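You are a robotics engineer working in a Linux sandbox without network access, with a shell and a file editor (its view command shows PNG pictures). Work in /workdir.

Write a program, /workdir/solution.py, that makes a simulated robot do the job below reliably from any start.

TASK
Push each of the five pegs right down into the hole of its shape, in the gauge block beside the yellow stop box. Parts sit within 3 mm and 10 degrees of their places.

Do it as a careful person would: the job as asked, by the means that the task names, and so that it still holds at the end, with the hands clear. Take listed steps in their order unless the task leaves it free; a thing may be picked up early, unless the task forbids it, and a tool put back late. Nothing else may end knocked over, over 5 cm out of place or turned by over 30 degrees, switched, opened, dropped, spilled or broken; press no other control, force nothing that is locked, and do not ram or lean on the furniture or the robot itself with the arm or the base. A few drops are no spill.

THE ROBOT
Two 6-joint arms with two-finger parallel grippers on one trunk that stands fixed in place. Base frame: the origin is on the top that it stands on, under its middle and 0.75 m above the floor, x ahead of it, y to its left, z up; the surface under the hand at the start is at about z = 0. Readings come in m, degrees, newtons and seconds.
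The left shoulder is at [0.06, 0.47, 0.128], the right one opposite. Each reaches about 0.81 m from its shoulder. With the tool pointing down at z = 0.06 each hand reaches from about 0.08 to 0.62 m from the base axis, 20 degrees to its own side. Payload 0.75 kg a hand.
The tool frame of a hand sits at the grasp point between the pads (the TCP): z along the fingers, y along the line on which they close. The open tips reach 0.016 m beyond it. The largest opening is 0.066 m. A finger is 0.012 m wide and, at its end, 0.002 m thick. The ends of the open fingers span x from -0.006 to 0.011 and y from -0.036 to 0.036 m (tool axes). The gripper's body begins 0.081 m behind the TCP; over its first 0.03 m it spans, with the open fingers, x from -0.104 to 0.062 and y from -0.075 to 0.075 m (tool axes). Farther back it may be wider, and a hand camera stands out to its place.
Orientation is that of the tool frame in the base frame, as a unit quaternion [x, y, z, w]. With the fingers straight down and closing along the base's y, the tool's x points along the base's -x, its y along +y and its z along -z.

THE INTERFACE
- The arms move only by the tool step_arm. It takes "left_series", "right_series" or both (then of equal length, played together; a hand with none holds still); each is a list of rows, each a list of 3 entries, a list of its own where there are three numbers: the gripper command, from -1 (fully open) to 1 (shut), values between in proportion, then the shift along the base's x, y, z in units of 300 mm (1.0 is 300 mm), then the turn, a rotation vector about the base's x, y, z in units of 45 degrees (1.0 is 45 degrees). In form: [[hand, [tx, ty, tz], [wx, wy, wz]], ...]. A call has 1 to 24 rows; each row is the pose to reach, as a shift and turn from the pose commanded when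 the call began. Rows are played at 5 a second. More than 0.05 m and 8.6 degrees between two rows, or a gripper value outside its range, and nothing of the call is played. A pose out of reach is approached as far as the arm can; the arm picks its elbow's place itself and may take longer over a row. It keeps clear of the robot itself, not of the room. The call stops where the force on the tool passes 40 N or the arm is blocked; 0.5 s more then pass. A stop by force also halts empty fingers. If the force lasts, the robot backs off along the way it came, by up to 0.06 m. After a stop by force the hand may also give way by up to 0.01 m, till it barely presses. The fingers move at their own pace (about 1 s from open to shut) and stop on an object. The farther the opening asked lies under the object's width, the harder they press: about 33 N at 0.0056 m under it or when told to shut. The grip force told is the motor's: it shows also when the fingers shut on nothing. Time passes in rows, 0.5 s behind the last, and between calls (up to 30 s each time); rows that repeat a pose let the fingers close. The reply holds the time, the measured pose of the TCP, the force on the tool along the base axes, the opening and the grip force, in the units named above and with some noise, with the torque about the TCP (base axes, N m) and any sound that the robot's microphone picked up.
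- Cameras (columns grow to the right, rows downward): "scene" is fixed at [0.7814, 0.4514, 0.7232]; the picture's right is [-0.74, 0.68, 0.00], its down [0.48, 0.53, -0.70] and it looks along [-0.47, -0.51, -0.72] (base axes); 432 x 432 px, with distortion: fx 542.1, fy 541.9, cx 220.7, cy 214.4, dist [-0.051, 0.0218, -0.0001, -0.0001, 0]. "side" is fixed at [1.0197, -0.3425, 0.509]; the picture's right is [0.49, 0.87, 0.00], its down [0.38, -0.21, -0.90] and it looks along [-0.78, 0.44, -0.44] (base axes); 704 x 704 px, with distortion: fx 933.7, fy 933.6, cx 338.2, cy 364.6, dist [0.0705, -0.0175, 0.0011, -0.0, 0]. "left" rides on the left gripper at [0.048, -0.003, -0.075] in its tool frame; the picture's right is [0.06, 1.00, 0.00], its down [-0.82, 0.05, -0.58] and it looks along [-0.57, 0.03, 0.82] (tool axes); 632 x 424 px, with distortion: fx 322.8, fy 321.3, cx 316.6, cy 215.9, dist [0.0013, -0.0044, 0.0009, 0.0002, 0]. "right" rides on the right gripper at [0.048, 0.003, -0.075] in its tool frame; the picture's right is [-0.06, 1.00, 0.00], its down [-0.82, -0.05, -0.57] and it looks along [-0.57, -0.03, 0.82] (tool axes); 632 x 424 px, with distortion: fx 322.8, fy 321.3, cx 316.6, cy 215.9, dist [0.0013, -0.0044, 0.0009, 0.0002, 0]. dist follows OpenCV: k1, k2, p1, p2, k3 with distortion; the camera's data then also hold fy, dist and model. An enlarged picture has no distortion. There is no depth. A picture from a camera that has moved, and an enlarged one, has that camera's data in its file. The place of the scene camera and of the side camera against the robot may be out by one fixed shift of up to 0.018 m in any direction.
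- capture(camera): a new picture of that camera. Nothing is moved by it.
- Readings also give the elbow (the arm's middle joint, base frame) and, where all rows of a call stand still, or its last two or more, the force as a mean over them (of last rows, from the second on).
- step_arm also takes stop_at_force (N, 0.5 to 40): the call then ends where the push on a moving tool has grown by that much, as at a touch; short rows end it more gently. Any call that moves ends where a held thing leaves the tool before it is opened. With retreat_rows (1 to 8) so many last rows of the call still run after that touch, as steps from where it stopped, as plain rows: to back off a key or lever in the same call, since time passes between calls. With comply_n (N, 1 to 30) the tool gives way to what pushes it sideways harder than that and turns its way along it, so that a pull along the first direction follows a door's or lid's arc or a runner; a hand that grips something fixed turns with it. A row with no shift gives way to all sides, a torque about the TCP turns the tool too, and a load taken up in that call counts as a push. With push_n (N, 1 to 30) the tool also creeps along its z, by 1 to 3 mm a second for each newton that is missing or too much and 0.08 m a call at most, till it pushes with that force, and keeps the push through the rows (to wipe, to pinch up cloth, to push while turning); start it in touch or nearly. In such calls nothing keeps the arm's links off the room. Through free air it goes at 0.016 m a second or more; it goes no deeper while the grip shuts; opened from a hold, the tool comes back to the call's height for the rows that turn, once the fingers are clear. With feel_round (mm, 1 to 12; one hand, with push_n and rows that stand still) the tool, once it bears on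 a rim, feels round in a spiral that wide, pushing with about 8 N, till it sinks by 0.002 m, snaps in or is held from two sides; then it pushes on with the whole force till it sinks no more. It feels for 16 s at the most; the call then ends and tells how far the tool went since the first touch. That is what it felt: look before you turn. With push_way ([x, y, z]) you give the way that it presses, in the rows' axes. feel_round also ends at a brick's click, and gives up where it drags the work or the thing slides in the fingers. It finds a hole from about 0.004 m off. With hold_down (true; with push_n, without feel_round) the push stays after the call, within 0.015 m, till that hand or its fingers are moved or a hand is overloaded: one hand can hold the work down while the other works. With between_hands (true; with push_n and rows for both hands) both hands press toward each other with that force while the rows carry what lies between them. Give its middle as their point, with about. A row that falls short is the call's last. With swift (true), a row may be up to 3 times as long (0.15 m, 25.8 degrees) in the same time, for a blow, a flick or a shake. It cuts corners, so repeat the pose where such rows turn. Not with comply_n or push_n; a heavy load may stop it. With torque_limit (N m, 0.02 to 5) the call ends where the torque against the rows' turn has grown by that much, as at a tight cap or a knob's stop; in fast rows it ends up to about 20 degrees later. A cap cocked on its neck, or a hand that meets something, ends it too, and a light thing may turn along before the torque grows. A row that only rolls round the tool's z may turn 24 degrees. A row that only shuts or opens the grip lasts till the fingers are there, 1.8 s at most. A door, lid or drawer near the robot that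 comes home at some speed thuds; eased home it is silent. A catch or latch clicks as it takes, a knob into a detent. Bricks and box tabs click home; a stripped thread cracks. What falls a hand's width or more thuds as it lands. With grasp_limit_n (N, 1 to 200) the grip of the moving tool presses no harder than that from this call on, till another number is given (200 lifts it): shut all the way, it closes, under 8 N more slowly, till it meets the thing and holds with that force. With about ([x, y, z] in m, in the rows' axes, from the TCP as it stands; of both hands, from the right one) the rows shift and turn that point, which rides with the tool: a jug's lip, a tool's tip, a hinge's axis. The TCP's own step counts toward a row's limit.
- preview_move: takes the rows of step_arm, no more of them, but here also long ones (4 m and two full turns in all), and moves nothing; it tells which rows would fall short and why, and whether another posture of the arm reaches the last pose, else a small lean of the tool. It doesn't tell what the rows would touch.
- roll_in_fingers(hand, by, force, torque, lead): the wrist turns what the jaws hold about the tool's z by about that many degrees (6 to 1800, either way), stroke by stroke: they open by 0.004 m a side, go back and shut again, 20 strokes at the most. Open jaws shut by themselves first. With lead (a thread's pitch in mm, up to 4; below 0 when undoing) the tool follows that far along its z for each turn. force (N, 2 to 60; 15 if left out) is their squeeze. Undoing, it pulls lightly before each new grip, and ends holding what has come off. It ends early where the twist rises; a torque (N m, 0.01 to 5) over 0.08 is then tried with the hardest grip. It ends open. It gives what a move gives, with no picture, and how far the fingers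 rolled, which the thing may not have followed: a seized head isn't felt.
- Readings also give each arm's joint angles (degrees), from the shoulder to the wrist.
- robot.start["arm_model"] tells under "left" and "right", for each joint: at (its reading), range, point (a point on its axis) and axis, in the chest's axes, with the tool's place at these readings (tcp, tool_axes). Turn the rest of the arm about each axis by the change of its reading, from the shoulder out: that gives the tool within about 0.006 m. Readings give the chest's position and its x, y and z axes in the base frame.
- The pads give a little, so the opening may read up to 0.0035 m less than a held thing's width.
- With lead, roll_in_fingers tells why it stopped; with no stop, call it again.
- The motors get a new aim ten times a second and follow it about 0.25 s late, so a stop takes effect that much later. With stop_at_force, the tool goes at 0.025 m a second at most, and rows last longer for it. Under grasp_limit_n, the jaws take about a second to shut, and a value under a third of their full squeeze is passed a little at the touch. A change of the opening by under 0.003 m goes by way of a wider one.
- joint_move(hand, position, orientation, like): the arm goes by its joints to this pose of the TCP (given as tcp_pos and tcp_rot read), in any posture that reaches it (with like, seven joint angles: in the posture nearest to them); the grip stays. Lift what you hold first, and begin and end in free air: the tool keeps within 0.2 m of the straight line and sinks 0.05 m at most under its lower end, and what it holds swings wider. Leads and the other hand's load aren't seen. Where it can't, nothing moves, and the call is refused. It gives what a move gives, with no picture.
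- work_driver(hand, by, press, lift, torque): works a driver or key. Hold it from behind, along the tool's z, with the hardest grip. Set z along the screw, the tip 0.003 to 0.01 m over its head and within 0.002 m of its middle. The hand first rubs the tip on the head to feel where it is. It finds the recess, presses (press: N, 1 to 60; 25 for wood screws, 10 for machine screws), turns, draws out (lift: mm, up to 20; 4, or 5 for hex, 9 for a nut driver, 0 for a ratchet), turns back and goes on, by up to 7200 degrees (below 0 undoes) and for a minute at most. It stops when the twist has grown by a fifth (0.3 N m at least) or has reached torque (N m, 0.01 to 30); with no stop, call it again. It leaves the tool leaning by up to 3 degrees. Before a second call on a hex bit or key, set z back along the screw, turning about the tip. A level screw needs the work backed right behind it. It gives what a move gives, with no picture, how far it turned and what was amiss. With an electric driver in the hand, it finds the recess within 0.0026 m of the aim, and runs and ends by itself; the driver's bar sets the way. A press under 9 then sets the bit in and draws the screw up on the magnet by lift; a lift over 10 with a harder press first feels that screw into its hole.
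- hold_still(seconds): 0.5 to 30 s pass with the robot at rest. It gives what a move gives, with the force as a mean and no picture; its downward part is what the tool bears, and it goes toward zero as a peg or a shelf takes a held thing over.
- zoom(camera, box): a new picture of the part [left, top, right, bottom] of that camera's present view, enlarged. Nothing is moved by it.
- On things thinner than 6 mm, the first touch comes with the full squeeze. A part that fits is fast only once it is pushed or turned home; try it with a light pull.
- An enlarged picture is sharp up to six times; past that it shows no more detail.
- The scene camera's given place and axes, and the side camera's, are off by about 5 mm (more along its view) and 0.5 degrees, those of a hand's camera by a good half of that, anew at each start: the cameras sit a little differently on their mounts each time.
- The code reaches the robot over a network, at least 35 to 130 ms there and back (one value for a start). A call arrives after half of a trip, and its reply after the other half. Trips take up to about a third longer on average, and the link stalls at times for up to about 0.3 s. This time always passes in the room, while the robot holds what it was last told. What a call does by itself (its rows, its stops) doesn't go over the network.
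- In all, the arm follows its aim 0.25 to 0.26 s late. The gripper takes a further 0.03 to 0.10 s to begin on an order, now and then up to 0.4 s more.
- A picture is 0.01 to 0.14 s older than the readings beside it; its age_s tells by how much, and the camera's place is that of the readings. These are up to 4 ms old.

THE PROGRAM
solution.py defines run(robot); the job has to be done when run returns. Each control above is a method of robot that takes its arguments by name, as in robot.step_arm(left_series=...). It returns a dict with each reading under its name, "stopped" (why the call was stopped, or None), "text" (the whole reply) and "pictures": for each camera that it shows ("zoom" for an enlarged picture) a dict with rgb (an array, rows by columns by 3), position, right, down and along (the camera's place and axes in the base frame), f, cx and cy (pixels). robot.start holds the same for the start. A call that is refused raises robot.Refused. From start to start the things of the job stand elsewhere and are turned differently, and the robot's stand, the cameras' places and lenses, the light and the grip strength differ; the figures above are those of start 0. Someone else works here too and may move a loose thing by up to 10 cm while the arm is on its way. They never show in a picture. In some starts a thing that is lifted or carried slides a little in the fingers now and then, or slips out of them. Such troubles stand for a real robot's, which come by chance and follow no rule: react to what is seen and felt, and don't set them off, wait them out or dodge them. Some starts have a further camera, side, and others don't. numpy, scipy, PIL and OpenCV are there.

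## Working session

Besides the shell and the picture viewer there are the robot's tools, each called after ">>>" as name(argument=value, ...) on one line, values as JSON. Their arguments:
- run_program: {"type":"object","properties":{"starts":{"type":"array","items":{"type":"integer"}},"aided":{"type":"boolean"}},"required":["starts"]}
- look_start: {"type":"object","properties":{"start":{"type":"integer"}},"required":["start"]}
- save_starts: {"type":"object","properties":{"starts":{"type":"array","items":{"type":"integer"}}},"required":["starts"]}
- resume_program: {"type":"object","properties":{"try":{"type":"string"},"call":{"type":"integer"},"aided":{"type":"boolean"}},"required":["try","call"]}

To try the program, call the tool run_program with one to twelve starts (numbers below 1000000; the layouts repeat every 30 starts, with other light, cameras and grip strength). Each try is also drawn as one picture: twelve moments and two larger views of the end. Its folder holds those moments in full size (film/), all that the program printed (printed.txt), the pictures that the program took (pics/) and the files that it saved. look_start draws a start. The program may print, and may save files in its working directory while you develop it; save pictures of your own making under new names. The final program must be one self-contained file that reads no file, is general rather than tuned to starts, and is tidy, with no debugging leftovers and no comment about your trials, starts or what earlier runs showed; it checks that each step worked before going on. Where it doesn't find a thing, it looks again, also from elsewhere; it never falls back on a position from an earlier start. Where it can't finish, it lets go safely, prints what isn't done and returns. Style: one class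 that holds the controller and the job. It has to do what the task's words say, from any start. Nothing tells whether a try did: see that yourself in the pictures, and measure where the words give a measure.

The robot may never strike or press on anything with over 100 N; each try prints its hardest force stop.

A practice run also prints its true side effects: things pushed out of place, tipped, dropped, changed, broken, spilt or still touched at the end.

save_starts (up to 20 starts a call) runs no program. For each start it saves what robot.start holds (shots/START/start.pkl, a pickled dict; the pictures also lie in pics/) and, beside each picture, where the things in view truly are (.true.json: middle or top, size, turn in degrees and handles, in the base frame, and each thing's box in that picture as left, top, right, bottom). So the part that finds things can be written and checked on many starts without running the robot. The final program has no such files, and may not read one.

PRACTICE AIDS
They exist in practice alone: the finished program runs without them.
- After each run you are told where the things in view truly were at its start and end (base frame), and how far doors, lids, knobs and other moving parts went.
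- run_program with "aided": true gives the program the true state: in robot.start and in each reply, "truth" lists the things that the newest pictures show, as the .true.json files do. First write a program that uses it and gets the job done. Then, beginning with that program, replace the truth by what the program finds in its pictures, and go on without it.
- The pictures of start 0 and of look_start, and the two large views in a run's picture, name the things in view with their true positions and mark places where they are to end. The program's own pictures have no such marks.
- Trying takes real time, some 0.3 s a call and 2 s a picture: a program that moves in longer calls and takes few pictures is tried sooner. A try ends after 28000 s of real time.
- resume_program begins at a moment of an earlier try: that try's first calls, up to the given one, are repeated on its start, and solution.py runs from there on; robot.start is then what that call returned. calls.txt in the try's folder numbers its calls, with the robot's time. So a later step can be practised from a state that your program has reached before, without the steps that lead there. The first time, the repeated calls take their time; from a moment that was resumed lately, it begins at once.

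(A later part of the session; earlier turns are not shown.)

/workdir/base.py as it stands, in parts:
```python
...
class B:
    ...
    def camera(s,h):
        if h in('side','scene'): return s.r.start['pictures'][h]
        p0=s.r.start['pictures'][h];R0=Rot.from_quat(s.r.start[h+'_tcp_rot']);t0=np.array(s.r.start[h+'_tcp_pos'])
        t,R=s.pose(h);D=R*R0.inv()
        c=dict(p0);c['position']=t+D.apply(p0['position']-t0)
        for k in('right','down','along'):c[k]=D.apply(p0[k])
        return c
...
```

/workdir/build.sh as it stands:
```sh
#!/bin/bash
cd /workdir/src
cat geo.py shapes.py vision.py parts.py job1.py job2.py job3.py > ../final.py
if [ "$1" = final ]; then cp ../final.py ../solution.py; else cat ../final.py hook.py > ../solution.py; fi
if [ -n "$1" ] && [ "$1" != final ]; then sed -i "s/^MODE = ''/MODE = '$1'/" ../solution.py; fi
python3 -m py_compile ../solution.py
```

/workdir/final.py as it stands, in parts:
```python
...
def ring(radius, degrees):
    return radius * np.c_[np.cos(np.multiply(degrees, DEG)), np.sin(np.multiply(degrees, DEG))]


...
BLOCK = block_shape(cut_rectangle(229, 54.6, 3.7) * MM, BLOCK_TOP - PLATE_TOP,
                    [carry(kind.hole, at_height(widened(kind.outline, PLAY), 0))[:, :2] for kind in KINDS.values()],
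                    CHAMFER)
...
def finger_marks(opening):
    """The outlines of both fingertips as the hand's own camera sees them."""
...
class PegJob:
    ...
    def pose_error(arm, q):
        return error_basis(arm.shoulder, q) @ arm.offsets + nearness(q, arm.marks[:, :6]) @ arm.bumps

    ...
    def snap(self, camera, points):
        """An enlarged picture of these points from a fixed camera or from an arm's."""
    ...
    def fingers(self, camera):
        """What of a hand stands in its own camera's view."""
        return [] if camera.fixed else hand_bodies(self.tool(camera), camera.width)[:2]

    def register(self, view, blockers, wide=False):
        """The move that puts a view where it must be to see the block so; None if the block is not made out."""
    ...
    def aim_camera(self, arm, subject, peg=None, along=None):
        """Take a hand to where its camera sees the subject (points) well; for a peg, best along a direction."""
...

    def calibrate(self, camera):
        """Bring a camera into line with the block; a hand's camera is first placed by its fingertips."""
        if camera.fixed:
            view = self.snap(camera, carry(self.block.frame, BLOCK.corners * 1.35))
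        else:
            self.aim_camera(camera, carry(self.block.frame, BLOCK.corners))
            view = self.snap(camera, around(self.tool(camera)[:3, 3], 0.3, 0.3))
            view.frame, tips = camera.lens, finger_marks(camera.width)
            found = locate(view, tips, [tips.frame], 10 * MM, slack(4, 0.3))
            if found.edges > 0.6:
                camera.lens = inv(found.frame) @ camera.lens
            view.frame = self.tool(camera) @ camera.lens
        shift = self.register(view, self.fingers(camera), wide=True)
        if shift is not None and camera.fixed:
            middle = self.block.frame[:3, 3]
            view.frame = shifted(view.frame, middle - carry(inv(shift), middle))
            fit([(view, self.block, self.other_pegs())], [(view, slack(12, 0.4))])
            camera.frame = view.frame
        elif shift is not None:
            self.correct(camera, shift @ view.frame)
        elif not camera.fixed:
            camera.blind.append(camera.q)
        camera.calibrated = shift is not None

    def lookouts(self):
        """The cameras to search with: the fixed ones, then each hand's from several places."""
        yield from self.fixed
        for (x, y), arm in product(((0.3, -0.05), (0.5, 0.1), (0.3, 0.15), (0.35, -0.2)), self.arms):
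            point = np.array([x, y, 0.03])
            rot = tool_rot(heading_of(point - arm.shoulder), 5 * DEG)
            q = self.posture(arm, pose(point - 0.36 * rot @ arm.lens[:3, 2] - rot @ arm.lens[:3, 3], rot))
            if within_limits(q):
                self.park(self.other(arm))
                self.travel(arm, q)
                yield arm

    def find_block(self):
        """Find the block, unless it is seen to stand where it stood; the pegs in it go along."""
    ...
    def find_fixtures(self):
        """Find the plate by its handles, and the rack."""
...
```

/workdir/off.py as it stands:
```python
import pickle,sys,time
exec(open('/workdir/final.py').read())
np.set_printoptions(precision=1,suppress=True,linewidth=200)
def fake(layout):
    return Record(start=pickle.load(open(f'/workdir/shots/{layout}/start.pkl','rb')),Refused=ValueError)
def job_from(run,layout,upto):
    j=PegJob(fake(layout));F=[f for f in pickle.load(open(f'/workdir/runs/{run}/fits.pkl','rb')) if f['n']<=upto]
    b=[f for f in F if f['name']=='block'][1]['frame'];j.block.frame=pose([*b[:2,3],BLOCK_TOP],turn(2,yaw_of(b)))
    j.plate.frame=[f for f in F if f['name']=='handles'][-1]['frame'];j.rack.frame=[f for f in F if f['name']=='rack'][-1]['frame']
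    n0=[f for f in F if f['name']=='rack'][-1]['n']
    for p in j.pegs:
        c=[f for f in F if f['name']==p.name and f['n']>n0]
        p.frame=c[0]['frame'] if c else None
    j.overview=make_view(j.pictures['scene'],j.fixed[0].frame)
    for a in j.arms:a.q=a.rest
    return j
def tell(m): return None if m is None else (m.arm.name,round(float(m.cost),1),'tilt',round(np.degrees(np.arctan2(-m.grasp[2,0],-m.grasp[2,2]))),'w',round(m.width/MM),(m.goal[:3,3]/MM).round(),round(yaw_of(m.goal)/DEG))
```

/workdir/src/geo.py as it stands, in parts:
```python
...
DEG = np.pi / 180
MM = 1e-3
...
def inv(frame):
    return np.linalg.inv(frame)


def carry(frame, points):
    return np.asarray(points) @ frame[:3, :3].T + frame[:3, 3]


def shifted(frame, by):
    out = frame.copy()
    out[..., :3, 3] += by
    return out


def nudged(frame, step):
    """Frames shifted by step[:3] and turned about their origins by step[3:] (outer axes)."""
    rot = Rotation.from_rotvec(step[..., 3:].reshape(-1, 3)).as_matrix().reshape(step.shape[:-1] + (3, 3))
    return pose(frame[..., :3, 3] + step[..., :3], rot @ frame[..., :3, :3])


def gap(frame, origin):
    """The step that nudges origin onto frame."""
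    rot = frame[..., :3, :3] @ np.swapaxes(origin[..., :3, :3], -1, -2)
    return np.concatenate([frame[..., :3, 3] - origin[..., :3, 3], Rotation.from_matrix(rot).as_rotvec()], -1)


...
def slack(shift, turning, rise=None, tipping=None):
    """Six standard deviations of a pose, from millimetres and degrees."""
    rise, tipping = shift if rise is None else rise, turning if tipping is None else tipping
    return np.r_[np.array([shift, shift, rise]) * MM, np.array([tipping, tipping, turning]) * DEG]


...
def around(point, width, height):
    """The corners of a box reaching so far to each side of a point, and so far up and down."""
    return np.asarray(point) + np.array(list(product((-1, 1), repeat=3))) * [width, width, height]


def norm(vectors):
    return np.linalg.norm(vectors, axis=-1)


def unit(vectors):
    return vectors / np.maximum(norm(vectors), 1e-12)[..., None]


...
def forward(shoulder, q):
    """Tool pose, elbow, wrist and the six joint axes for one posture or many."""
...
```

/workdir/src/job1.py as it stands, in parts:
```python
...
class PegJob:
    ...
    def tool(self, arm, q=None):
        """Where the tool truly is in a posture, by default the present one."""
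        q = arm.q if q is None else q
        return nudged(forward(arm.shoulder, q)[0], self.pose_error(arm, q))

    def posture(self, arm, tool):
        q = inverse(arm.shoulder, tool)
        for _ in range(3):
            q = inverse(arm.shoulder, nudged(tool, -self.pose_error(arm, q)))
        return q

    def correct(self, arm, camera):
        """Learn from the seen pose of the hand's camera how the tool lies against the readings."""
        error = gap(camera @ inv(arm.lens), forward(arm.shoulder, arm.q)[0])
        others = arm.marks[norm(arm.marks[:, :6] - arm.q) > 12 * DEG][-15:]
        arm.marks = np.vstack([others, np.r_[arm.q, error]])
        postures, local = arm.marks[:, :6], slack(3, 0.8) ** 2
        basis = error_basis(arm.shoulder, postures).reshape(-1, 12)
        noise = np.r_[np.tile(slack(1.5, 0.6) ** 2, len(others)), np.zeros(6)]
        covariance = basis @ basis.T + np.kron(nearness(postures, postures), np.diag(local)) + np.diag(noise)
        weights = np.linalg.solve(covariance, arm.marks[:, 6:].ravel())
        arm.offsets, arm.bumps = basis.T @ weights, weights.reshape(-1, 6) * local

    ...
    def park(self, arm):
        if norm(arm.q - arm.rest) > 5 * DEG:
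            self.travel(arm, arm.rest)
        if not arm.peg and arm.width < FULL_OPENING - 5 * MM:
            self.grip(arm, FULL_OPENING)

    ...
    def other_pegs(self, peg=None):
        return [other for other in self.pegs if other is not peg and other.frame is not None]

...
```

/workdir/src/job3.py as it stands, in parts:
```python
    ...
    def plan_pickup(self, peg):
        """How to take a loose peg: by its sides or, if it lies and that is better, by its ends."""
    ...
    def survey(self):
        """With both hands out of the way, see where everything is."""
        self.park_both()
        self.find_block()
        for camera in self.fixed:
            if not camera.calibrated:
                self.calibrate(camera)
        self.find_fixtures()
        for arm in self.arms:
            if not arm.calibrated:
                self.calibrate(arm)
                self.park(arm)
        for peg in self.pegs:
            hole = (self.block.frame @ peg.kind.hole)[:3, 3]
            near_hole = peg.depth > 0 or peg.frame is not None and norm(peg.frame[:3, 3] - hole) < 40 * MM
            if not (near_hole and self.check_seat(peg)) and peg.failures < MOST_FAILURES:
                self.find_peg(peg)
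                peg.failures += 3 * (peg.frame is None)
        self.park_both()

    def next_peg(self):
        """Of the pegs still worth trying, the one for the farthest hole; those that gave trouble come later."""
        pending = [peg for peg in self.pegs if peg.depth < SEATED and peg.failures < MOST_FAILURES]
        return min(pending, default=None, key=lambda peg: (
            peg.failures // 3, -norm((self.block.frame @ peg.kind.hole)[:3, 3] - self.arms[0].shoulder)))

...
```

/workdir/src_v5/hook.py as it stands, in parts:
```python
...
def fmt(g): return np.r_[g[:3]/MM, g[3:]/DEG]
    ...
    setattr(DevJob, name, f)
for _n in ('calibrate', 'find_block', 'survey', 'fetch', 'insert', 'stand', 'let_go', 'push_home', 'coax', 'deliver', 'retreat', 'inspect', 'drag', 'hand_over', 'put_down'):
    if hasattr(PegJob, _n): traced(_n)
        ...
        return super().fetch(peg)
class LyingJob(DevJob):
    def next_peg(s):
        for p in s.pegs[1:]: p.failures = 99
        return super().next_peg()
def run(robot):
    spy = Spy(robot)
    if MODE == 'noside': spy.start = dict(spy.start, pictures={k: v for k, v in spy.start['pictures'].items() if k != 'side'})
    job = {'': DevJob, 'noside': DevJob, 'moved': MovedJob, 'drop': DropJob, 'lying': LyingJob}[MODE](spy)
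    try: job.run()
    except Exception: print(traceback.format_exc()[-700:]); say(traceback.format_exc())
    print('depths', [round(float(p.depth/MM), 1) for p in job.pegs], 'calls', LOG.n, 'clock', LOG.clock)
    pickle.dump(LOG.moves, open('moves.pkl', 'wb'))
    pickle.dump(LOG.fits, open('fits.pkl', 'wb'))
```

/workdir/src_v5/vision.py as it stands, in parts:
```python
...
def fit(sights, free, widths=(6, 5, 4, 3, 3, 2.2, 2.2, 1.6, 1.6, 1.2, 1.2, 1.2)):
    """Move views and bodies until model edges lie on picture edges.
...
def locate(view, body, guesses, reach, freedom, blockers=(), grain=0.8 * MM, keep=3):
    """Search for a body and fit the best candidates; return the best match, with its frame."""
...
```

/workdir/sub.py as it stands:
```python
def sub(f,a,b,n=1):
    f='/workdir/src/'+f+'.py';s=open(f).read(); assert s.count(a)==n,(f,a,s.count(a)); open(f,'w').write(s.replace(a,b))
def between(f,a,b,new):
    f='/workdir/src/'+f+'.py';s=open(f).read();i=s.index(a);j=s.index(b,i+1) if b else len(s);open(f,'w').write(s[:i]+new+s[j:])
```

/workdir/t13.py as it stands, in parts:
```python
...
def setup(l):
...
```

```bash
cd /workdir && cat sub.py && cat > t41.py <<'E'
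from t13 import *
rng=np.random.default_rng(0);Rs=[];R0=[]
for l in range(30):
    j=setup(l)
    def far(f): return max(min(norm(((f@p.kind.hole)[:3,3]-a.shoulder)[:2]) for a in j.arms) for p in j.pegs)
    R0.append(far(j.block.frame))
    for _ in range(200):
        by=np.r_[ring(rng.uniform(.04,.1),[rng.uniform(0,360)])[0],0,0,0,rng.uniform(-15,15)*DEG]
        Rs.append(far(nudged(j.block.frame,by)))
print('unmoved',np.sort(np.array(R0)*1000).round(), j.arms[0].shoulder)
Rs=np.array(Rs);print({r:round(float((Rs>r).mean()),3) for r in (.72,.74,.76,.77,.78,.79,.80)})
for l in (11,7):
  for R in (.74,.76,.775,.785):
    j=setup(l);p=j.next_peg();h=(j.block.frame@p.kind.hole)[:3,3];d=(h-j.arms[0].shoulder)*[1,1,0]
    j.block.frame=shifted(j.block.frame,unit(d)*(R-norm(d)));h=(j.block.frame@p.kind.hole)[:3,3];out=[]
    for _ in range(3):
        m=j.plan_pickup(p)
        if m is None: out.append(None);break
        out.append((m.to_hole,tell(m)[:4]))
        if m.to_hole:break
        p.frame=m.goal;p.moves+=1
    print(l,R,p.name,(h*1000).round(),out,flush=True)
E
export OMP_NUM_THREADS=1 OPENBLAS_NUM_THREADS=1; time python3 t41.py
```

```text
def sub(f,a,b,n=1):
    f='/workdir/src/'+f+'.py';s=open(f).read(); assert s.count(a)==n,(f,a,s.count(a)); open(f,'w').write(s.replace(a,b))
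def between(f,a,b,new):
    f='/workdir/src/'+f+'.py';s=open(f).read();i=s.index(a);j=s.index(b,i+1) if b else len(s);open(f,'w').write(s[:i]+new+s[j:])
unmoved [569. 576. 588. 594. 603. 608. 614. 619. 619. 630. 640. 650. 652. 660. 667. 676. 676. 679. 684. 684. 687. 688. 692. 696. 696. 708. 732. 740. 751. 753.] [0.06 0.47 0.13]
{0.72: 0.198, 0.74: 0.125, 0.76: 0.068, 0.77: 0.048, 0.78: 0.034, 0.79: 0.025, 0.8: 0.017}
11 0.74 flat [651.  24.  56.] [(False, ('right', 19.0, 'tilt', 15)), (True, ('right', 16.9, 'tilt', 65))]
11 0.76 flat [667.  12.  56.] [(False, ('right', 22.5, 'tilt', 15)), (True, ('right', 20.4, 'tilt', 65))]
11 0.775 flat [679.   3.  56.] [(False, ('right', 25.0, 'tilt', 15)), (True, ('right', 22.9, 'tilt', 70))]
11 0.785 flat [687.  -3.  56.] [(False, ('right', 26.2, 'tilt', 15)), (True, ('right', 24.1, 'tilt', 70))]
7 0.74 triangular [676.  60.  56.] [(False, ('left', 11.0, 'tilt', 20)), (True, ('left', 9.0, 'tilt', 70))]
7 0.76 triangular [693.  49.  56.] [(False, ('left', 17.9, 'tilt', 20)), (True, ('left', 15.8, 'tilt', 65))]
7 0.775 triangular [705.  41.  56.] [(False, ('left', 32.7, 'tilt', 20)), (True, ('left', 30.6, 'tilt', 65))]
7 0.785 triangular [714.  35.  56.] [(False, ('right', 60.0, 'tilt', 15)), (False, ('right', 60.0, 'tilt', 15)), (False, ('right', 60.0, 'tilt', 15))]
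real	2m43.669s
user	2m42.246s
sys	0m1.096s
```

```bash
cd /workdir && python3 - <<'E'
from sub import *
between('job2','    def calibrate(self, camera):','    def lookouts(self):','''    def calibrate_fixed(self, camera):
        """Bring a fixed camera into line with the block."""
        view = self.snap(camera, carry(self.block.frame, BLOCK.corners * 1.35))
        shift, middle = self.register(view, [], wide=True), self.block.frame[:3, 3]
        if shift is not None:
            view.frame = shifted(view.frame, middle - carry(inv(shift), middle))
            fit([(view, self.block, self.other_pegs())], [(view, slack(12, 0.4))])
            camera.frame, camera.calibrated = view.frame, True

    def calibrate_hand(self, arm):
        """Place a hand's camera by its fingertips, and the hand by the block if that is not moved meanwhile."""
        corners = carry(self.block.frame, BLOCK.corners)
        self.aim_camera(arm, corners)
        view = self.snap(arm, around(self.tool(arm)[:3, 3], 0.3, 0.3))
        view.frame, tips = arm.lens, finger_marks(arm.width)
        found = locate(view, tips, [tips.frame], 10 * MM, slack(4, 0.3))
        if found.edges > 0.6:
            arm.lens = inv(found.frame) @ arm.lens
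        view.frame, q = self.tool(arm) @ arm.lens, arm.q
        shift = self.register(view, self.fingers(arm), wide=True)
        self.park(arm)
        self.find_block()
        if norm(carry(self.block.frame, BLOCK.corners) - corners).mean() > 8 * MM:
            print("The gauge block has been moved.")
        elif shift is None:
            arm.blind.append(q)
        else:
            self.correct(arm, shift @ view.frame, q)
            arm.calibrated = True

''')
sub('job1','''    def correct(self, arm, camera):
        """Learn from the seen pose of the hand's camera how the tool lies against the readings."""
        error = gap(camera @ inv(arm.lens), forward(arm.shoulder, arm.q)[0])
        others = arm.marks[norm(arm.marks[:, :6] - arm.q) > 12 * DEG][-15:]
        arm.marks = np.vstack([others, np.r_[arm.q, error]])
''','''    def correct(self, arm, camera, q=None):
        """Learn from the seen pose of the hand's camera how the tool lies against the readings in a posture."""
        q = arm.q if q is None else q
        error = gap(camera @ inv(arm.lens), forward(arm.shoulder, q)[0])
        others = arm.marks[norm(arm.marks[:, :6] - q) > 12 * DEG][-15:]
        arm.marks = np.vstack([others, np.r_[q, error]])
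''')
sub('job3','''                self.calibrate(camera)
        self.find_fixtures()
        for arm in self.arms:
            if not arm.calibrated:
                self.calibrate(arm)
                self.park(arm)
''','''                self.calibrate_fixed(camera)
        self.find_fixtures()
        for arm in self.arms * 2:
            if not arm.calibrated:
                self.calibrate_hand(arm)
''')
sub('hook',"('calibrate', 'find_block'","('calibrate_fixed', 'calibrate_hand', 'find_block'")
E
grep -n "calibrate" src/*.py | grep -v hook; ./build.sh; cat src/vision.py
```

```text
src/job1.py:18:        self.fixed = [Record(name=name, fixed=True, frame=camera_frame(self.pictures[name]), calibrated=False)
src/job1.py:44:                      fixed=False, calibrated=False, blind=[], lens=inv(tool) @ camera_frame(self.pictures[name]),
src/job2.py:59:    def calibrate_fixed(self, camera):
src/job2.py:66:            camera.frame, camera.calibrated = view.frame, True
src/job2.py:68:    def calibrate_hand(self, arm):
src/job2.py:87:            arm.calibrated = True
src/job3.py:325:            if not camera.calibrated:
src/job3.py:326:                self.calibrate_fixed(camera)
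src/job3.py:329:            if not arm.calibrated:
src/job3.py:330:                self.calibrate_hand(arm)

# ---------------------------------------------------------------- vision
# A body is a Record with a frame and a shape; a view is a Record with a frame and a picture.

def camera_frame(picture):
    axes = np.array([picture["right"], picture["down"], picture["along"]]).T
    return pose(picture["position"], Rotation.from_matrix(axes).as_matrix())


def make_view(picture, frame):
    image = cv2.GaussianBlur(np.asarray(picture["rgb"], np.float32) / 255, (0, 0), 0.9)
    grain = np.percentile(norm(np.diff(image, axis=1)), 40)
    return Record(image=image, f=picture["f"], centre=np.array([picture["cx"], picture["cy"]]),
                  frame=frame, faint=max(4 * grain, 0.012))


def project(view, points):
    local = carry(inv(view.frame), points)
    return view.centre + view.f * local[..., :2] / np.maximum(local[..., 2:], 1e-3)


def cast(view, pixels, z):
    """Where the rays through these pixels meet a level plane."""
    flat = (np.asarray(pixels, float) - view.centre) / view.f
    rays = np.concatenate([flat, np.ones_like(flat[..., :1])], -1) @ view.frame[:3, :3].T
    return view.frame[:3, 3] + rays * (z - view.frame[2, 3]) / np.minimum(rays[..., 2:], -1e-3)


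def in_picture(view, pixels, border=0):
    return np.all((pixels > border) & (pixels < np.array(view.image.shape[1::-1]) - 1 - border), axis=-1)


def sample(image, pixels):
    return cv2.remap(image, np.asarray(pixels, np.float32), None, cv2.INTER_LINEAR, borderMode=cv2.BORDER_REPLICATE)


def hidden(eye, points, bodies, margin):
    """Which points have one of the bodies, grown by the margin, between them and the eye."""
    out = np.zeros(len(points), bool)
    for body in bodies:
        local, faces = inv(body.frame), body.shape.faces
        start = carry(local, eye)
        slope = (carry(local, points) - start) @ faces[:, :3].T + 1e-12
        reach = (margin - faces[:, 3] - faces[:, :3] @ start) / slope
        enter = np.where(slope < 0, reach, 0).max(1)
        out |= enter < np.where(slope > 0, reach, 1).min(1).clip(max=1)
    return out


def visible_edges(view, shape, frame, blockers=(), border=3):
    """The edge points that face the camera, with their outward normals in the picture."""
    edges = shape.edges @ frame[:3, :3].T
    points, eye = edges[:, 0] + frame[:3, 3], view.frame[:3, 3]
    facing = np.einsum("nk,njk->nj", unit(eye - points), edges[:, 2:4]) > 0.02
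    crease = (edges[:, 2] * edges[:, 3]).sum(1)
    outline = facing[:, 0] != facing[:, 1]
    pixels = project(view, points)
    keep = (outline | facing[:, 0] & ((crease < 0.8) | (crease > 0.999))) & in_picture(view, pixels, border)
    keep[keep] = ~hidden(eye, points[keep], blockers, 1 * MM)
    edges, points, pixels, outline = edges[keep], points[keep], pixels[keep], outline[keep]
    along = project(view, points + edges[:, 1] * MM) - pixels
    normals = unit(along) @ [[0, -1], [1, 0]]
    normals *= np.where((normals * (pixels - project(view, edges[:, 4] + frame[:3, 3]))).sum(1) < 0, -1, 1)[:, None]
    weights = np.minimum(1, 1.5 * norm(along) * norm(points - eye) / (view.f * MM)) * np.where(outline, 1, 0.6)
    return Record(points=points, pixels=pixels, normals=normals, outline=outline, weights=weights)


def edge_offsets(view, seen, width):
    """For each edge point: how far along its normal the picture has an edge, and how surely."""
    steps = np.arange(-int(2.5 * width) - 3, int(2.5 * width) + 4)
    line = seen.pixels[:, None] + steps[:, None] * seen.normals[:, None]
    aside = (seen.normals @ [[0, -1], [1, 0]])[:, None] * 1.5
    left, middle, right = (sample(view.image, line + k * aside) for k in (-1, 0, 1))
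    profile = (left + middle + right) / 3
    slope = norm(profile[:, 2:] - profile[:, :-2]) / 2
    clean = np.maximum(slope - norm(left - right)[:, 1:-1] / 3, 0)[:, 1:-1]
    before, here, after = slope[:, :-2], slope[:, 1:-1], slope[:, 2:]
    offsets = steps[2:-2] + 0.5 * (after - before) / np.maximum(2 * here - before - after, 1e-6)
    chance = ((here > before) & (here >= after)) * clean / (clean + view.faint) * np.exp(-0.5 * (offsets / width) ** 2)
    total = chance.sum(1)
    return (chance * offsets).sum(1) / np.maximum(total, 1e-9), total / (total + 0.25)


def fit(sights, free, widths=(6, 5, 4, 3, 3, 2.2, 2.2, 1.6, 1.6, 1.2, 1.2, 1.2)):
    """Move views and bodies until model edges lie on picture edges.

    sights: (view, body, blockers); free: (view or body, its six standard deviations).
    """
    place = {id(thing): slice(6 * k, 6 * k + 6) for k, (thing, _) in enumerate(free)}
    priors = [thing.frame for thing, _ in free]
    stiffness = 1 / np.concatenate([deviation for _, deviation in free]) ** 2
    for width in widths:
        normal = np.diag(stiffness)
        pull = stiffness * np.concatenate([gap(prior, thing.frame) for prior, (thing, _) in zip(priors, free)])
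        for view, body, blockers in sights:
            seen = visible_edges(view, body.shape, body.frame, blockers)
            if len(seen.points) == 0:
                continue
            offsets, trust = edge_offsets(view, seen, width)
            local = carry(inv(view.frame), seen.points)
            across = np.c_[seen.normals, -(seen.normals * local[:, :2]).sum(1) / local[:, 2]]
            across = view.f / local[:, 2:] * across @ view.frame[:3, :3].T
            rows = np.zeros((len(local), len(stiffness)))
            for thing, sign in ((body, 1), (view, -1)):
                if id(thing) in place:
                    rows[:, place[id(thing)]] = sign * np.c_[across, np.cross(seen.points - thing.frame[:3, 3], across)]
            weights = trust * seen.weights / (2 + width) ** 2
            normal += rows.T @ (weights[:, None] * rows)
            pull += rows.T @ (weights * offsets)
        step = np.linalg.solve(normal, pull)
        for thing, _ in free:
            thing.frame = nudged(thing.frame, step[place[id(thing)]])


def tint(image, colour):
    """How much each pixel looks like a peg of this colour; with no colour, how dark it is."""
    if colour is None:
        return -np.log(image.mean(2) + 0.03) / 1.2
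    hue, saturation, _ = cv2.split(cv2.cvtColor(image, cv2.COLOR_RGB2HSV))
    off = np.abs(wrap(hue - colour.hue, 360)) / colour.spread
    return np.clip(2 - off, 0, 1) * np.clip((saturation - colour.pale) / 0.15, 0, 1)


def match(view, body, blockers=()):
    """How well a body lies in a view: the share of its edges found, and its contrast in colour."""
    seen = visible_edges(view, body.shape, body.frame, blockers)
    if seen.outline.sum() < 12:
        return Record(edges=0, contrast=0, score=0, count=0)
    edges = np.average(edge_offsets(view, seen, 1.0)[1], weights=seen.weights) / 0.8
    step = seen.normals * (2.5 * MM * view.f / norm(seen.points - view.frame[:3, 3]))[:, None]
    inside, outside = tint(sample(view.image, np.array([seen.pixels - step, seen.pixels + step])), body.colour)
    contrast = np.average((inside - outside).clip(-1, 1), weights=seen.weights * seen.outline)
    return Record(edges=edges, contrast=contrast, score=edges + contrast / 2, count=seen.weights.sum())


def fit_best(sights, free, starts):
    """Fit from each start (a frame for each free thing) and keep the best match; sights() lists the sights."""
    def put(frames):
        for (thing, _), frame in zip(free, frames):
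            thing.frame = frame

    results = []
    for start in starts:
        put(start)
        seen = sights()
        fit(seen, free)
        evidence = sum((found.edges - 0.5) * found.count ** 0.5 for found in (match(*sight) for sight in seen))
        results.append((evidence, [thing.frame for thing, _ in free]))
    put(max(results, key=lambda result: result[0])[1])


def search(view, body, frames, reach, blockers, grain, keep, level):
    """Slide each guessed pose of a body across the picture; return the best poses."""
    eye = view.frame[:3, 3]
    pixel = np.median(norm(np.asarray(frames)[:, :3, 3] - eye)) / view.f
    scale = min(1.0, pixel / grain)
    span = max(2, round(reach * scale / pixel))
    image = cv2.resize(cv2.GaussianBlur(view.image, (0, 0), 0.4 / scale), None, fx=scale, fy=scale)
    dx, dy = (cv2.Sobel(image, -1, *order, scale=1 / 8) for order in ((1, 0), (0, 1)))
    cue = cv2.GaussianBlur(tint(image, body.colour), (0, 0), 0.8)
    grid = np.stack(np.meshgrid(np.arange(image.shape[1]), np.arange(image.shape[0])), -1)
    layers = []
    for cos, sin in ring(1, np.arange(16) * 22.5).astype(np.float32):
        clean = np.maximum(norm(dx * cos + dy * sin) - norm(dy * cos - dx * sin), 0)
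        edge = cv2.GaussianBlur(clean / (clean + 0.03), (0, 0), 0.7)
        step = 2.5 * np.array([cos, sin])
        layers += [edge, edge + (sample(cue, grid - step) - sample(cue, grid + step)).clip(-1, 1)]
    layers = np.pad(np.array(layers), ((0, 0), (2 * span,) * 2, (2 * span,) * 2), constant_values=0.1)
    windows = np.lib.stride_tricks.sliding_window_view(layers, (2 * span + 1,) * 2, (1, 2))
    found = []
    for frame in frames:
        seen = visible_edges(view, body.shape, frame, blockers, border=(1 - span) / scale)
        if len(seen.points) < 20:
            continue
        way = np.round(np.arctan2(seen.normals[:, 1], seen.normals[:, 0]) / (22.5 * DEG)).astype(int) % 16
        u, v = (np.round((seen.pixels + 0.5) * scale - 0.5).astype(int) + span).T
        u, v = u.clip(0, windows.shape[2] - 1), v.clip(0, windows.shape[1] - 1)
        scores = np.tensordot(np.float32(seen.weights / (seen.weights.sum() + 10)),
                              windows[2 * way + seen.outline, v, u], 1)
        middle = seen.points.mean(0)
        for _ in range(min(keep, 2)):
            row, column = np.unravel_index(scores.argmax(), scores.shape)
            slide = view.frame[:3, :2] @ [column - span, row - span] * ((middle - eye) @ view.frame[:3, 2])
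            slide /= scale * view.f
            if level:
                ray = middle + slide - eye
                slide -= ray * slide[2] / min(ray[2], -0.01)
            found.append((scores[row, column], shifted(frame, slide)))
            scores[max(row - 4, 0):row + 5, max(column - 4, 0):column + 5] = -1
    return [frame for _, frame in sorted(found, key=lambda item: -item[0])[:keep]]


def locate(view, body, guesses, reach, freedom, blockers=(), grain=0.8 * MM, keep=3):
    """Search for a body and fit the best candidates; return the best match, with its frame."""
    best = Record(edges=0, contrast=0, score=0, count=0, frame=body.frame)
    for frame in search(view, body, guesses, reach, blockers, grain, keep, level=freedom[2] < freedom[0]):
        trial = Record(shape=body.shape, colour=body.colour, frame=frame)
        fit([(view, trial, blockers)], [(trial, freedom)])
        found = match(view, trial, blockers)
        if found.score > best.score:
            best = Record(**vars(found), frame=trial.frame)
    return best
```

>>> run_program(starts=[3251,3282])

```text
start 3251: the program ran to its end; ended at 561 s after 323 calls; force stops 0; side effects: none; picture: runs/021_start3251/film.png
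truly, at the start (base frame, m): gauge block middle [0.542, 0.074, 0.044], turned -20.0 degrees; triangular peg middle [0.28, -0.096, 0.032], turned -90.0 degrees; square peg middle [0.222, 0.1, 0.028], turned 20.0 degrees; hexagonal peg middle [0.305, -0.21, 0.028], turned 93.0 degrees; half-round peg middle [0.321, 0.053, 0.028], turned 34.0 degrees; flat peg middle [0.28, -0.05, 0.032], turned -90.0 degrees; peg rack middle [0.28, -0.05, 0.007], turned -90.0 degrees; yellow box stop release knob middle [0.448, 0.303, 0.124], turned to -0.0 degrees (shut 0.0, open 40.0); yellow box stop button middle [0.448, 0.303, 0.112], slid to -0.0 (shut 0.0, open 0.005); yellow stop box middle [0.448, 0.31, 0.073], turned -85.0 degrees; hex key middle [0.245, 0.19, 0.003], turned -86.0 degrees; green practice cube middle [0.243, 0.297, 0.018], turned -88.0 degrees; black practice cube middle [0.281, 0.335, 0.018], turned -89.0 degrees; blue practice cube middle [0.243, 0.335, 0.018], turned -90.0 degrees; cube tray middle [0.262, 0.335, 0.008], turned -90.0 degrees; yellow practice cube middle [0.281, 0.373, 0.018], turned -91.0 degrees
truly, at the end (base frame, m): gauge block middle [0.542, 0.074, 0.044], turned -20.0 degrees; triangular peg middle [0.461, 0.107, 0.066], turned -100.0 degrees; square peg middle [0.501, 0.088, 0.066], turned 15.0 degrees; hexagonal peg middle [0.543, 0.073, 0.066], turned 60.0 degrees; half-round peg middle [0.584, 0.059, 0.066], turned 51.0 degrees; flat peg middle [0.625, 0.044, 0.066], turned -75.0 degrees; thumb screw middle [0.275, 0.484, 0.015], turned -90.0 degrees; thumb screw middle [0.275, 0.52, 0.015], turned -90.0 degrees; thumb screw middle [0.275, 0.448, 0.015], turned -90.0 degrees; yellow practice cube middle [0.281, 0.373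, 0.018], turned -91.0 degrees; red practice cube middle [0.243, 0.373, 0.018], turned -92.0 degrees; black practice cube middle [0.281, 0.335, 0.018], turned -89.0 degrees; blue practice cube middle [0.243, 0.335, 0.018], turned -90.0 degrees; yellow box stop release knob middle [0.448, 0.303, 0.124], turned to -0.0 degrees (shut 0.0, open 40.0); cube tray middle [0.262, 0.335, 0.008], turned -90.0 degrees; yellow box stop button middle [0.448, 0.303, 0.112], slid to -0.0 (shut 0.0, open 0.005)
truly, parts that move: yellow box stop release knob turns from 0 (shut) to 40 (open) degrees: -0 at the start, -0 to -0 on the way, -0 at the end; yellow box stop button slides from 0 (shut) to 5 (open) mm: -0 at the start, -0 to -0 on the way, -0 at the end; laptop lid turns from 0 (shut) to 113 (open) degrees: 113.1 at the start, 113.1 to 113.1 on the way, 113.1 at the end; turntable power switch turns from 0 (shut) to 60 (open) degrees: 0 at the start, 0 to 0 on the way, 0 at the end; turntable disc turns from 0 (shut) to 360 (open) degrees: 0 at the start, 0 to 0 on the way, 0 at the end; turntable mode switch turns from 0 (shut) to 60 (open) degrees: 0 at the start, 0 to 0 on the way, 0 at the end; laptop power key slides from 0 (shut) to 1 (open) mm: -0 at the start, -0 to -0 on the way, -0 at the end; mouse wheel turns from 0 (shut) to 360 (open) degrees: -0 at the start, -0 to -0 on the way, -0 at the end
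All five pegs are right down.
depths [19.6, 18.3, 17.9, 17.9, 18.0] calls 323 clock 557.1

start 3282: the program ran to its end; ended at 725 s after 396 calls; force stops 0; side effects: none; picture: runs/021_start3282/film.png
truly, at the start (base frame, m): gauge block middle [0.531, 0.153, 0.044], turned -137.0 degrees; triangular peg middle [0.222, -0.18, 0.028], turned 111.0 degrees; square peg middle [0.224, 0.071, 0.028], turned 147.0 degrees; hexagonal peg middle [0.298, -0.25, 0.028], turned 59.0 degrees; half-round peg middle [0.235, -0.022, 0.028], turned 162.0 degrees; flat peg middle [0.292, -0.042, 0.032], turned -95.0 degrees; peg rack middle [0.292, -0.042, 0.007], turned -95.0 degrees; yellow box stop release knob middle [0.486, 0.338, 0.124], turned to -0.0 degrees (shut 0.0, open 40.0); green practice cube middle [0.243, 0.297, 0.018], turned -88.0 degrees; hex key middle [0.245, 0.19, 0.003], turned -86.0 degrees; black practice cube middle [0.281, 0.335, 0.018], turned -89.0 degrees; blue practice cube middle [0.243, 0.335, 0.018], turned -90.0 degrees; cube tray middle [0.262, 0.335, 0.008], turned -90.0 degrees; yellow practice cube middle [0.281, 0.373, 0.018], turned -91.0 degrees; red practice cube middle [0.243, 0.373, 0.018], turned -92.0 degrees; yellow stop box middle [0.487, 0.345, 0.073], turned -96.0 degrees
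truly, at the end (base frame, m): gauge block middle [0.531, 0.153, 0.044], turned -137.0 degrees; triangular peg middle [0.599, 0.21, 0.066], turned 143.0 degrees; square peg middle [0.564, 0.183, 0.066], turned -12.0 degrees; hexagonal peg middle [0.531, 0.153, 0.066], turned -176.0 degrees; half-round peg middle [0.499, 0.123, 0.066], turned -68.0 degrees; flat peg middle [0.467, 0.093, 0.066], turned -12.0 degrees; thumb screw middle [0.275, 0.484, 0.015], turned -90.0 degrees; thumb screw middle [0.275, 0.52, 0.015], turned -90.0 degrees; thumb screw middle [0.275, 0.448, 0.015], turned -90.0 degrees; yellow practice cube middle [0.281, 0.373, 0.018], turned -91.0 degrees; red practice cube middle [0.243, 0.373, 0.018], turned -92.0 degrees; black practice cube middle [0.281, 0.335, 0.018], turned -89.0 degrees; blue practice cube middle [0.243, 0.335, 0.018], turned -90.0 degrees; yellow box stop release knob middle [0.486, 0.338, 0.124], turned to -0.0 degrees (shut 0.0, open 40.0); cube tray middle [0.262, 0.335, 0.008], turned -90.0 degrees; green practice cube middle [0.243, 0.297, 0.018], turned -88.0 degrees
truly, parts that move: yellow box stop release knob turns from 0 (shut) to 40 (open) degrees: -0 at the start, -0 to -0 on the way, -0 at the end; yellow box stop button slides from 0 (shut) to 5 (open) mm: -0 at the start, -0 to -0 on the way, -0 at the end; laptop lid turns from 0 (shut) to 113 (open) degrees: 113.1 at the start, 113.1 to 113.1 on the way, 113.1 at the end; turntable disc turns from 0 (shut) to 360 (open) degrees: 0 at the start, 0 to 0 on the way, 0 at the end; laptop power key slides from 0 (shut) to 1 (open) mm: -0 at the start, -0 to -0 on the way, -0 at the end; turntable speed switch turns from 0 (shut) to 60 (open) degrees: 0 at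 the start, 0 to 0 on the way, 0 at the end; laptop enter key slides from 0 (shut) to 1 (open) mm: -0 at the start, -0 to -0 on the way, -0 at the end
Trouble: the left arm was stopped: stopped in row 9 (left hand): the held thing left the tool; the commanded pose is now the measured one
All five pegs are right down.
depths [18.2, 18.1, 18.4, 18.2, 18.0] calls 396 clock 714.5
```

```bash
cd /workdir && md5sum solution.py final.py && grep -n "calibrate_hand" final.py && head -24 runs/021_start3251/dev.txt | cut -c1-170 && python3 - <<'E'
from sub import *
sub('hook','class LyingJob(DevJob):','''class EarlyJob(DevJob):
    """believes the block to be elsewhere during a hand's calibration, as if someone had just moved it"""
    count = 0
    def calibrate_hand(s, arm):
        if not hasattr(s, 'rng'):
            s.rng = np.random.default_rng(int(abs(s.robot.start['left_tcp_pos'][0]) * 1e4)); s.when = s.rng.integers(1, 3)
        s.count += 1
        if s.count == s.when:
            by = np.r_[ring(s.rng.uniform(0.015, 0.09), [s.rng.uniform(0, 360)])[0], 0, 0, 0, s.rng.uniform(-10, 10) * DEG]
            s.block.frame = nudged(s.block.frame, by); print('FAKE block', arm.name, fmt(by))
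        super().calibrate_hand(arm)
        print('calibrated', arm.name, arm.calibrated, (s.block.frame[:2, 3]/MM).round(), 'error', fmt(s.pose_error(arm, arm.q)))
class LyingJob(DevJob):''')
sub('hook',"'lying': LyingJob}","'lying': LyingJob, 'early': EarlyJob}")
E
./build.sh early && grep -n "^MODE" solution.py
```

```text
2ba87380865a412df2dc93fdbfa6a09d  solution.py
8109f1c3fe0c4e3ea8df1dfc6292c8b0  final.py
955:    def calibrate_hand(self, arm):
1547:                self.calibrate_hand(arm)
 > survey 2 5.0
 > find_block 2 5.0
    loc 3 block e0.97 c0.74 n524 [540.3  66.   63.9  -0.1  -0.3 -19.6] 3.5s
    loc 4 block e0.94 c0.81 n524 [539.   65.9  67.3  -0.2  -0.5 -19.5] 1.0s
    loc 4 block e0.47 c0.47 n524 [537.2  66.4  73.9  -1.3   0.3 160.5] 1.0s
 > calibrate_fixed 4 5.0 scene
    loc 5 block e0.93 c0.81 n524 [ 1.1 -0.1  8.1 -0.4 -0.9 -0. ] 1.2s
 > calibrate_fixed 5 5.0 side
    loc 6 block e0.84 c0.47 n442 [-4.6  2.7 -6.8 -0.1  0.1 -0. ] 1.1s
    loc 7 handl e0.85 c0.45 n195 [400.7  82.9  -0.6   0.   -0.    5.5] 0.7s
    loc 7 rack e0.99 c0.67 n194 [278.6 -57.7  -0.1  -0.   -0.   90.2] 0.8s
 > calibrate_hand 7 5.0 left
   mv 8 l miss [-4.2  0.4 -0.7 -0.3 -0.2  0.2] q [-40.  43.  54.  -1.  73.   5.] w66.0 
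    loc 9 finge e0.98 c0.84 n119 [-2.4  1.   3.1 -0.1 -0.1  0. ] 0.2s
    loc 9 block e0.81 c0.57 n490 [ 5.  12.5  0.3  1.2 -0.   3. ] 1.3s
   mv 10 l miss [-0.5 -1.8  3.9  0.3 -1.2 -0.2] q [  7. -15. 100.   0.  95.   7.] w66.0 
 > find_block 10 26.6
    loc 11 block e0.91 c0.80 n524 [ 0.1  0.  -0.2 -0.5  0.1 -0. ] 0.9s
 > calibrate_hand 11 26.6 right
   mv 13 r miss [ 1.9 -1.7 -1.2 -0.2 -0.   0.2] q [55. 50. 42. -9. 71. 27.] w65.9 
    loc 14 finge e0.98 c0.79 n120 [-1.8  2.  -2.4 -0.1 -0.1  0.1] 0.2s
    loc 14 block e0.87 c0.45 n369 [ 4.5 18.8  5.4  0.6 -2.4 -0.6] 1.2s
   mv 16 r miss [-2.5  1.4  3.5 -0.2 -1.5  0.1] q [ -7. -16. 100.  -0.  94.  -7.] w65.9 
 > find_block 16 41.5
1686:MODE = 'early'
```

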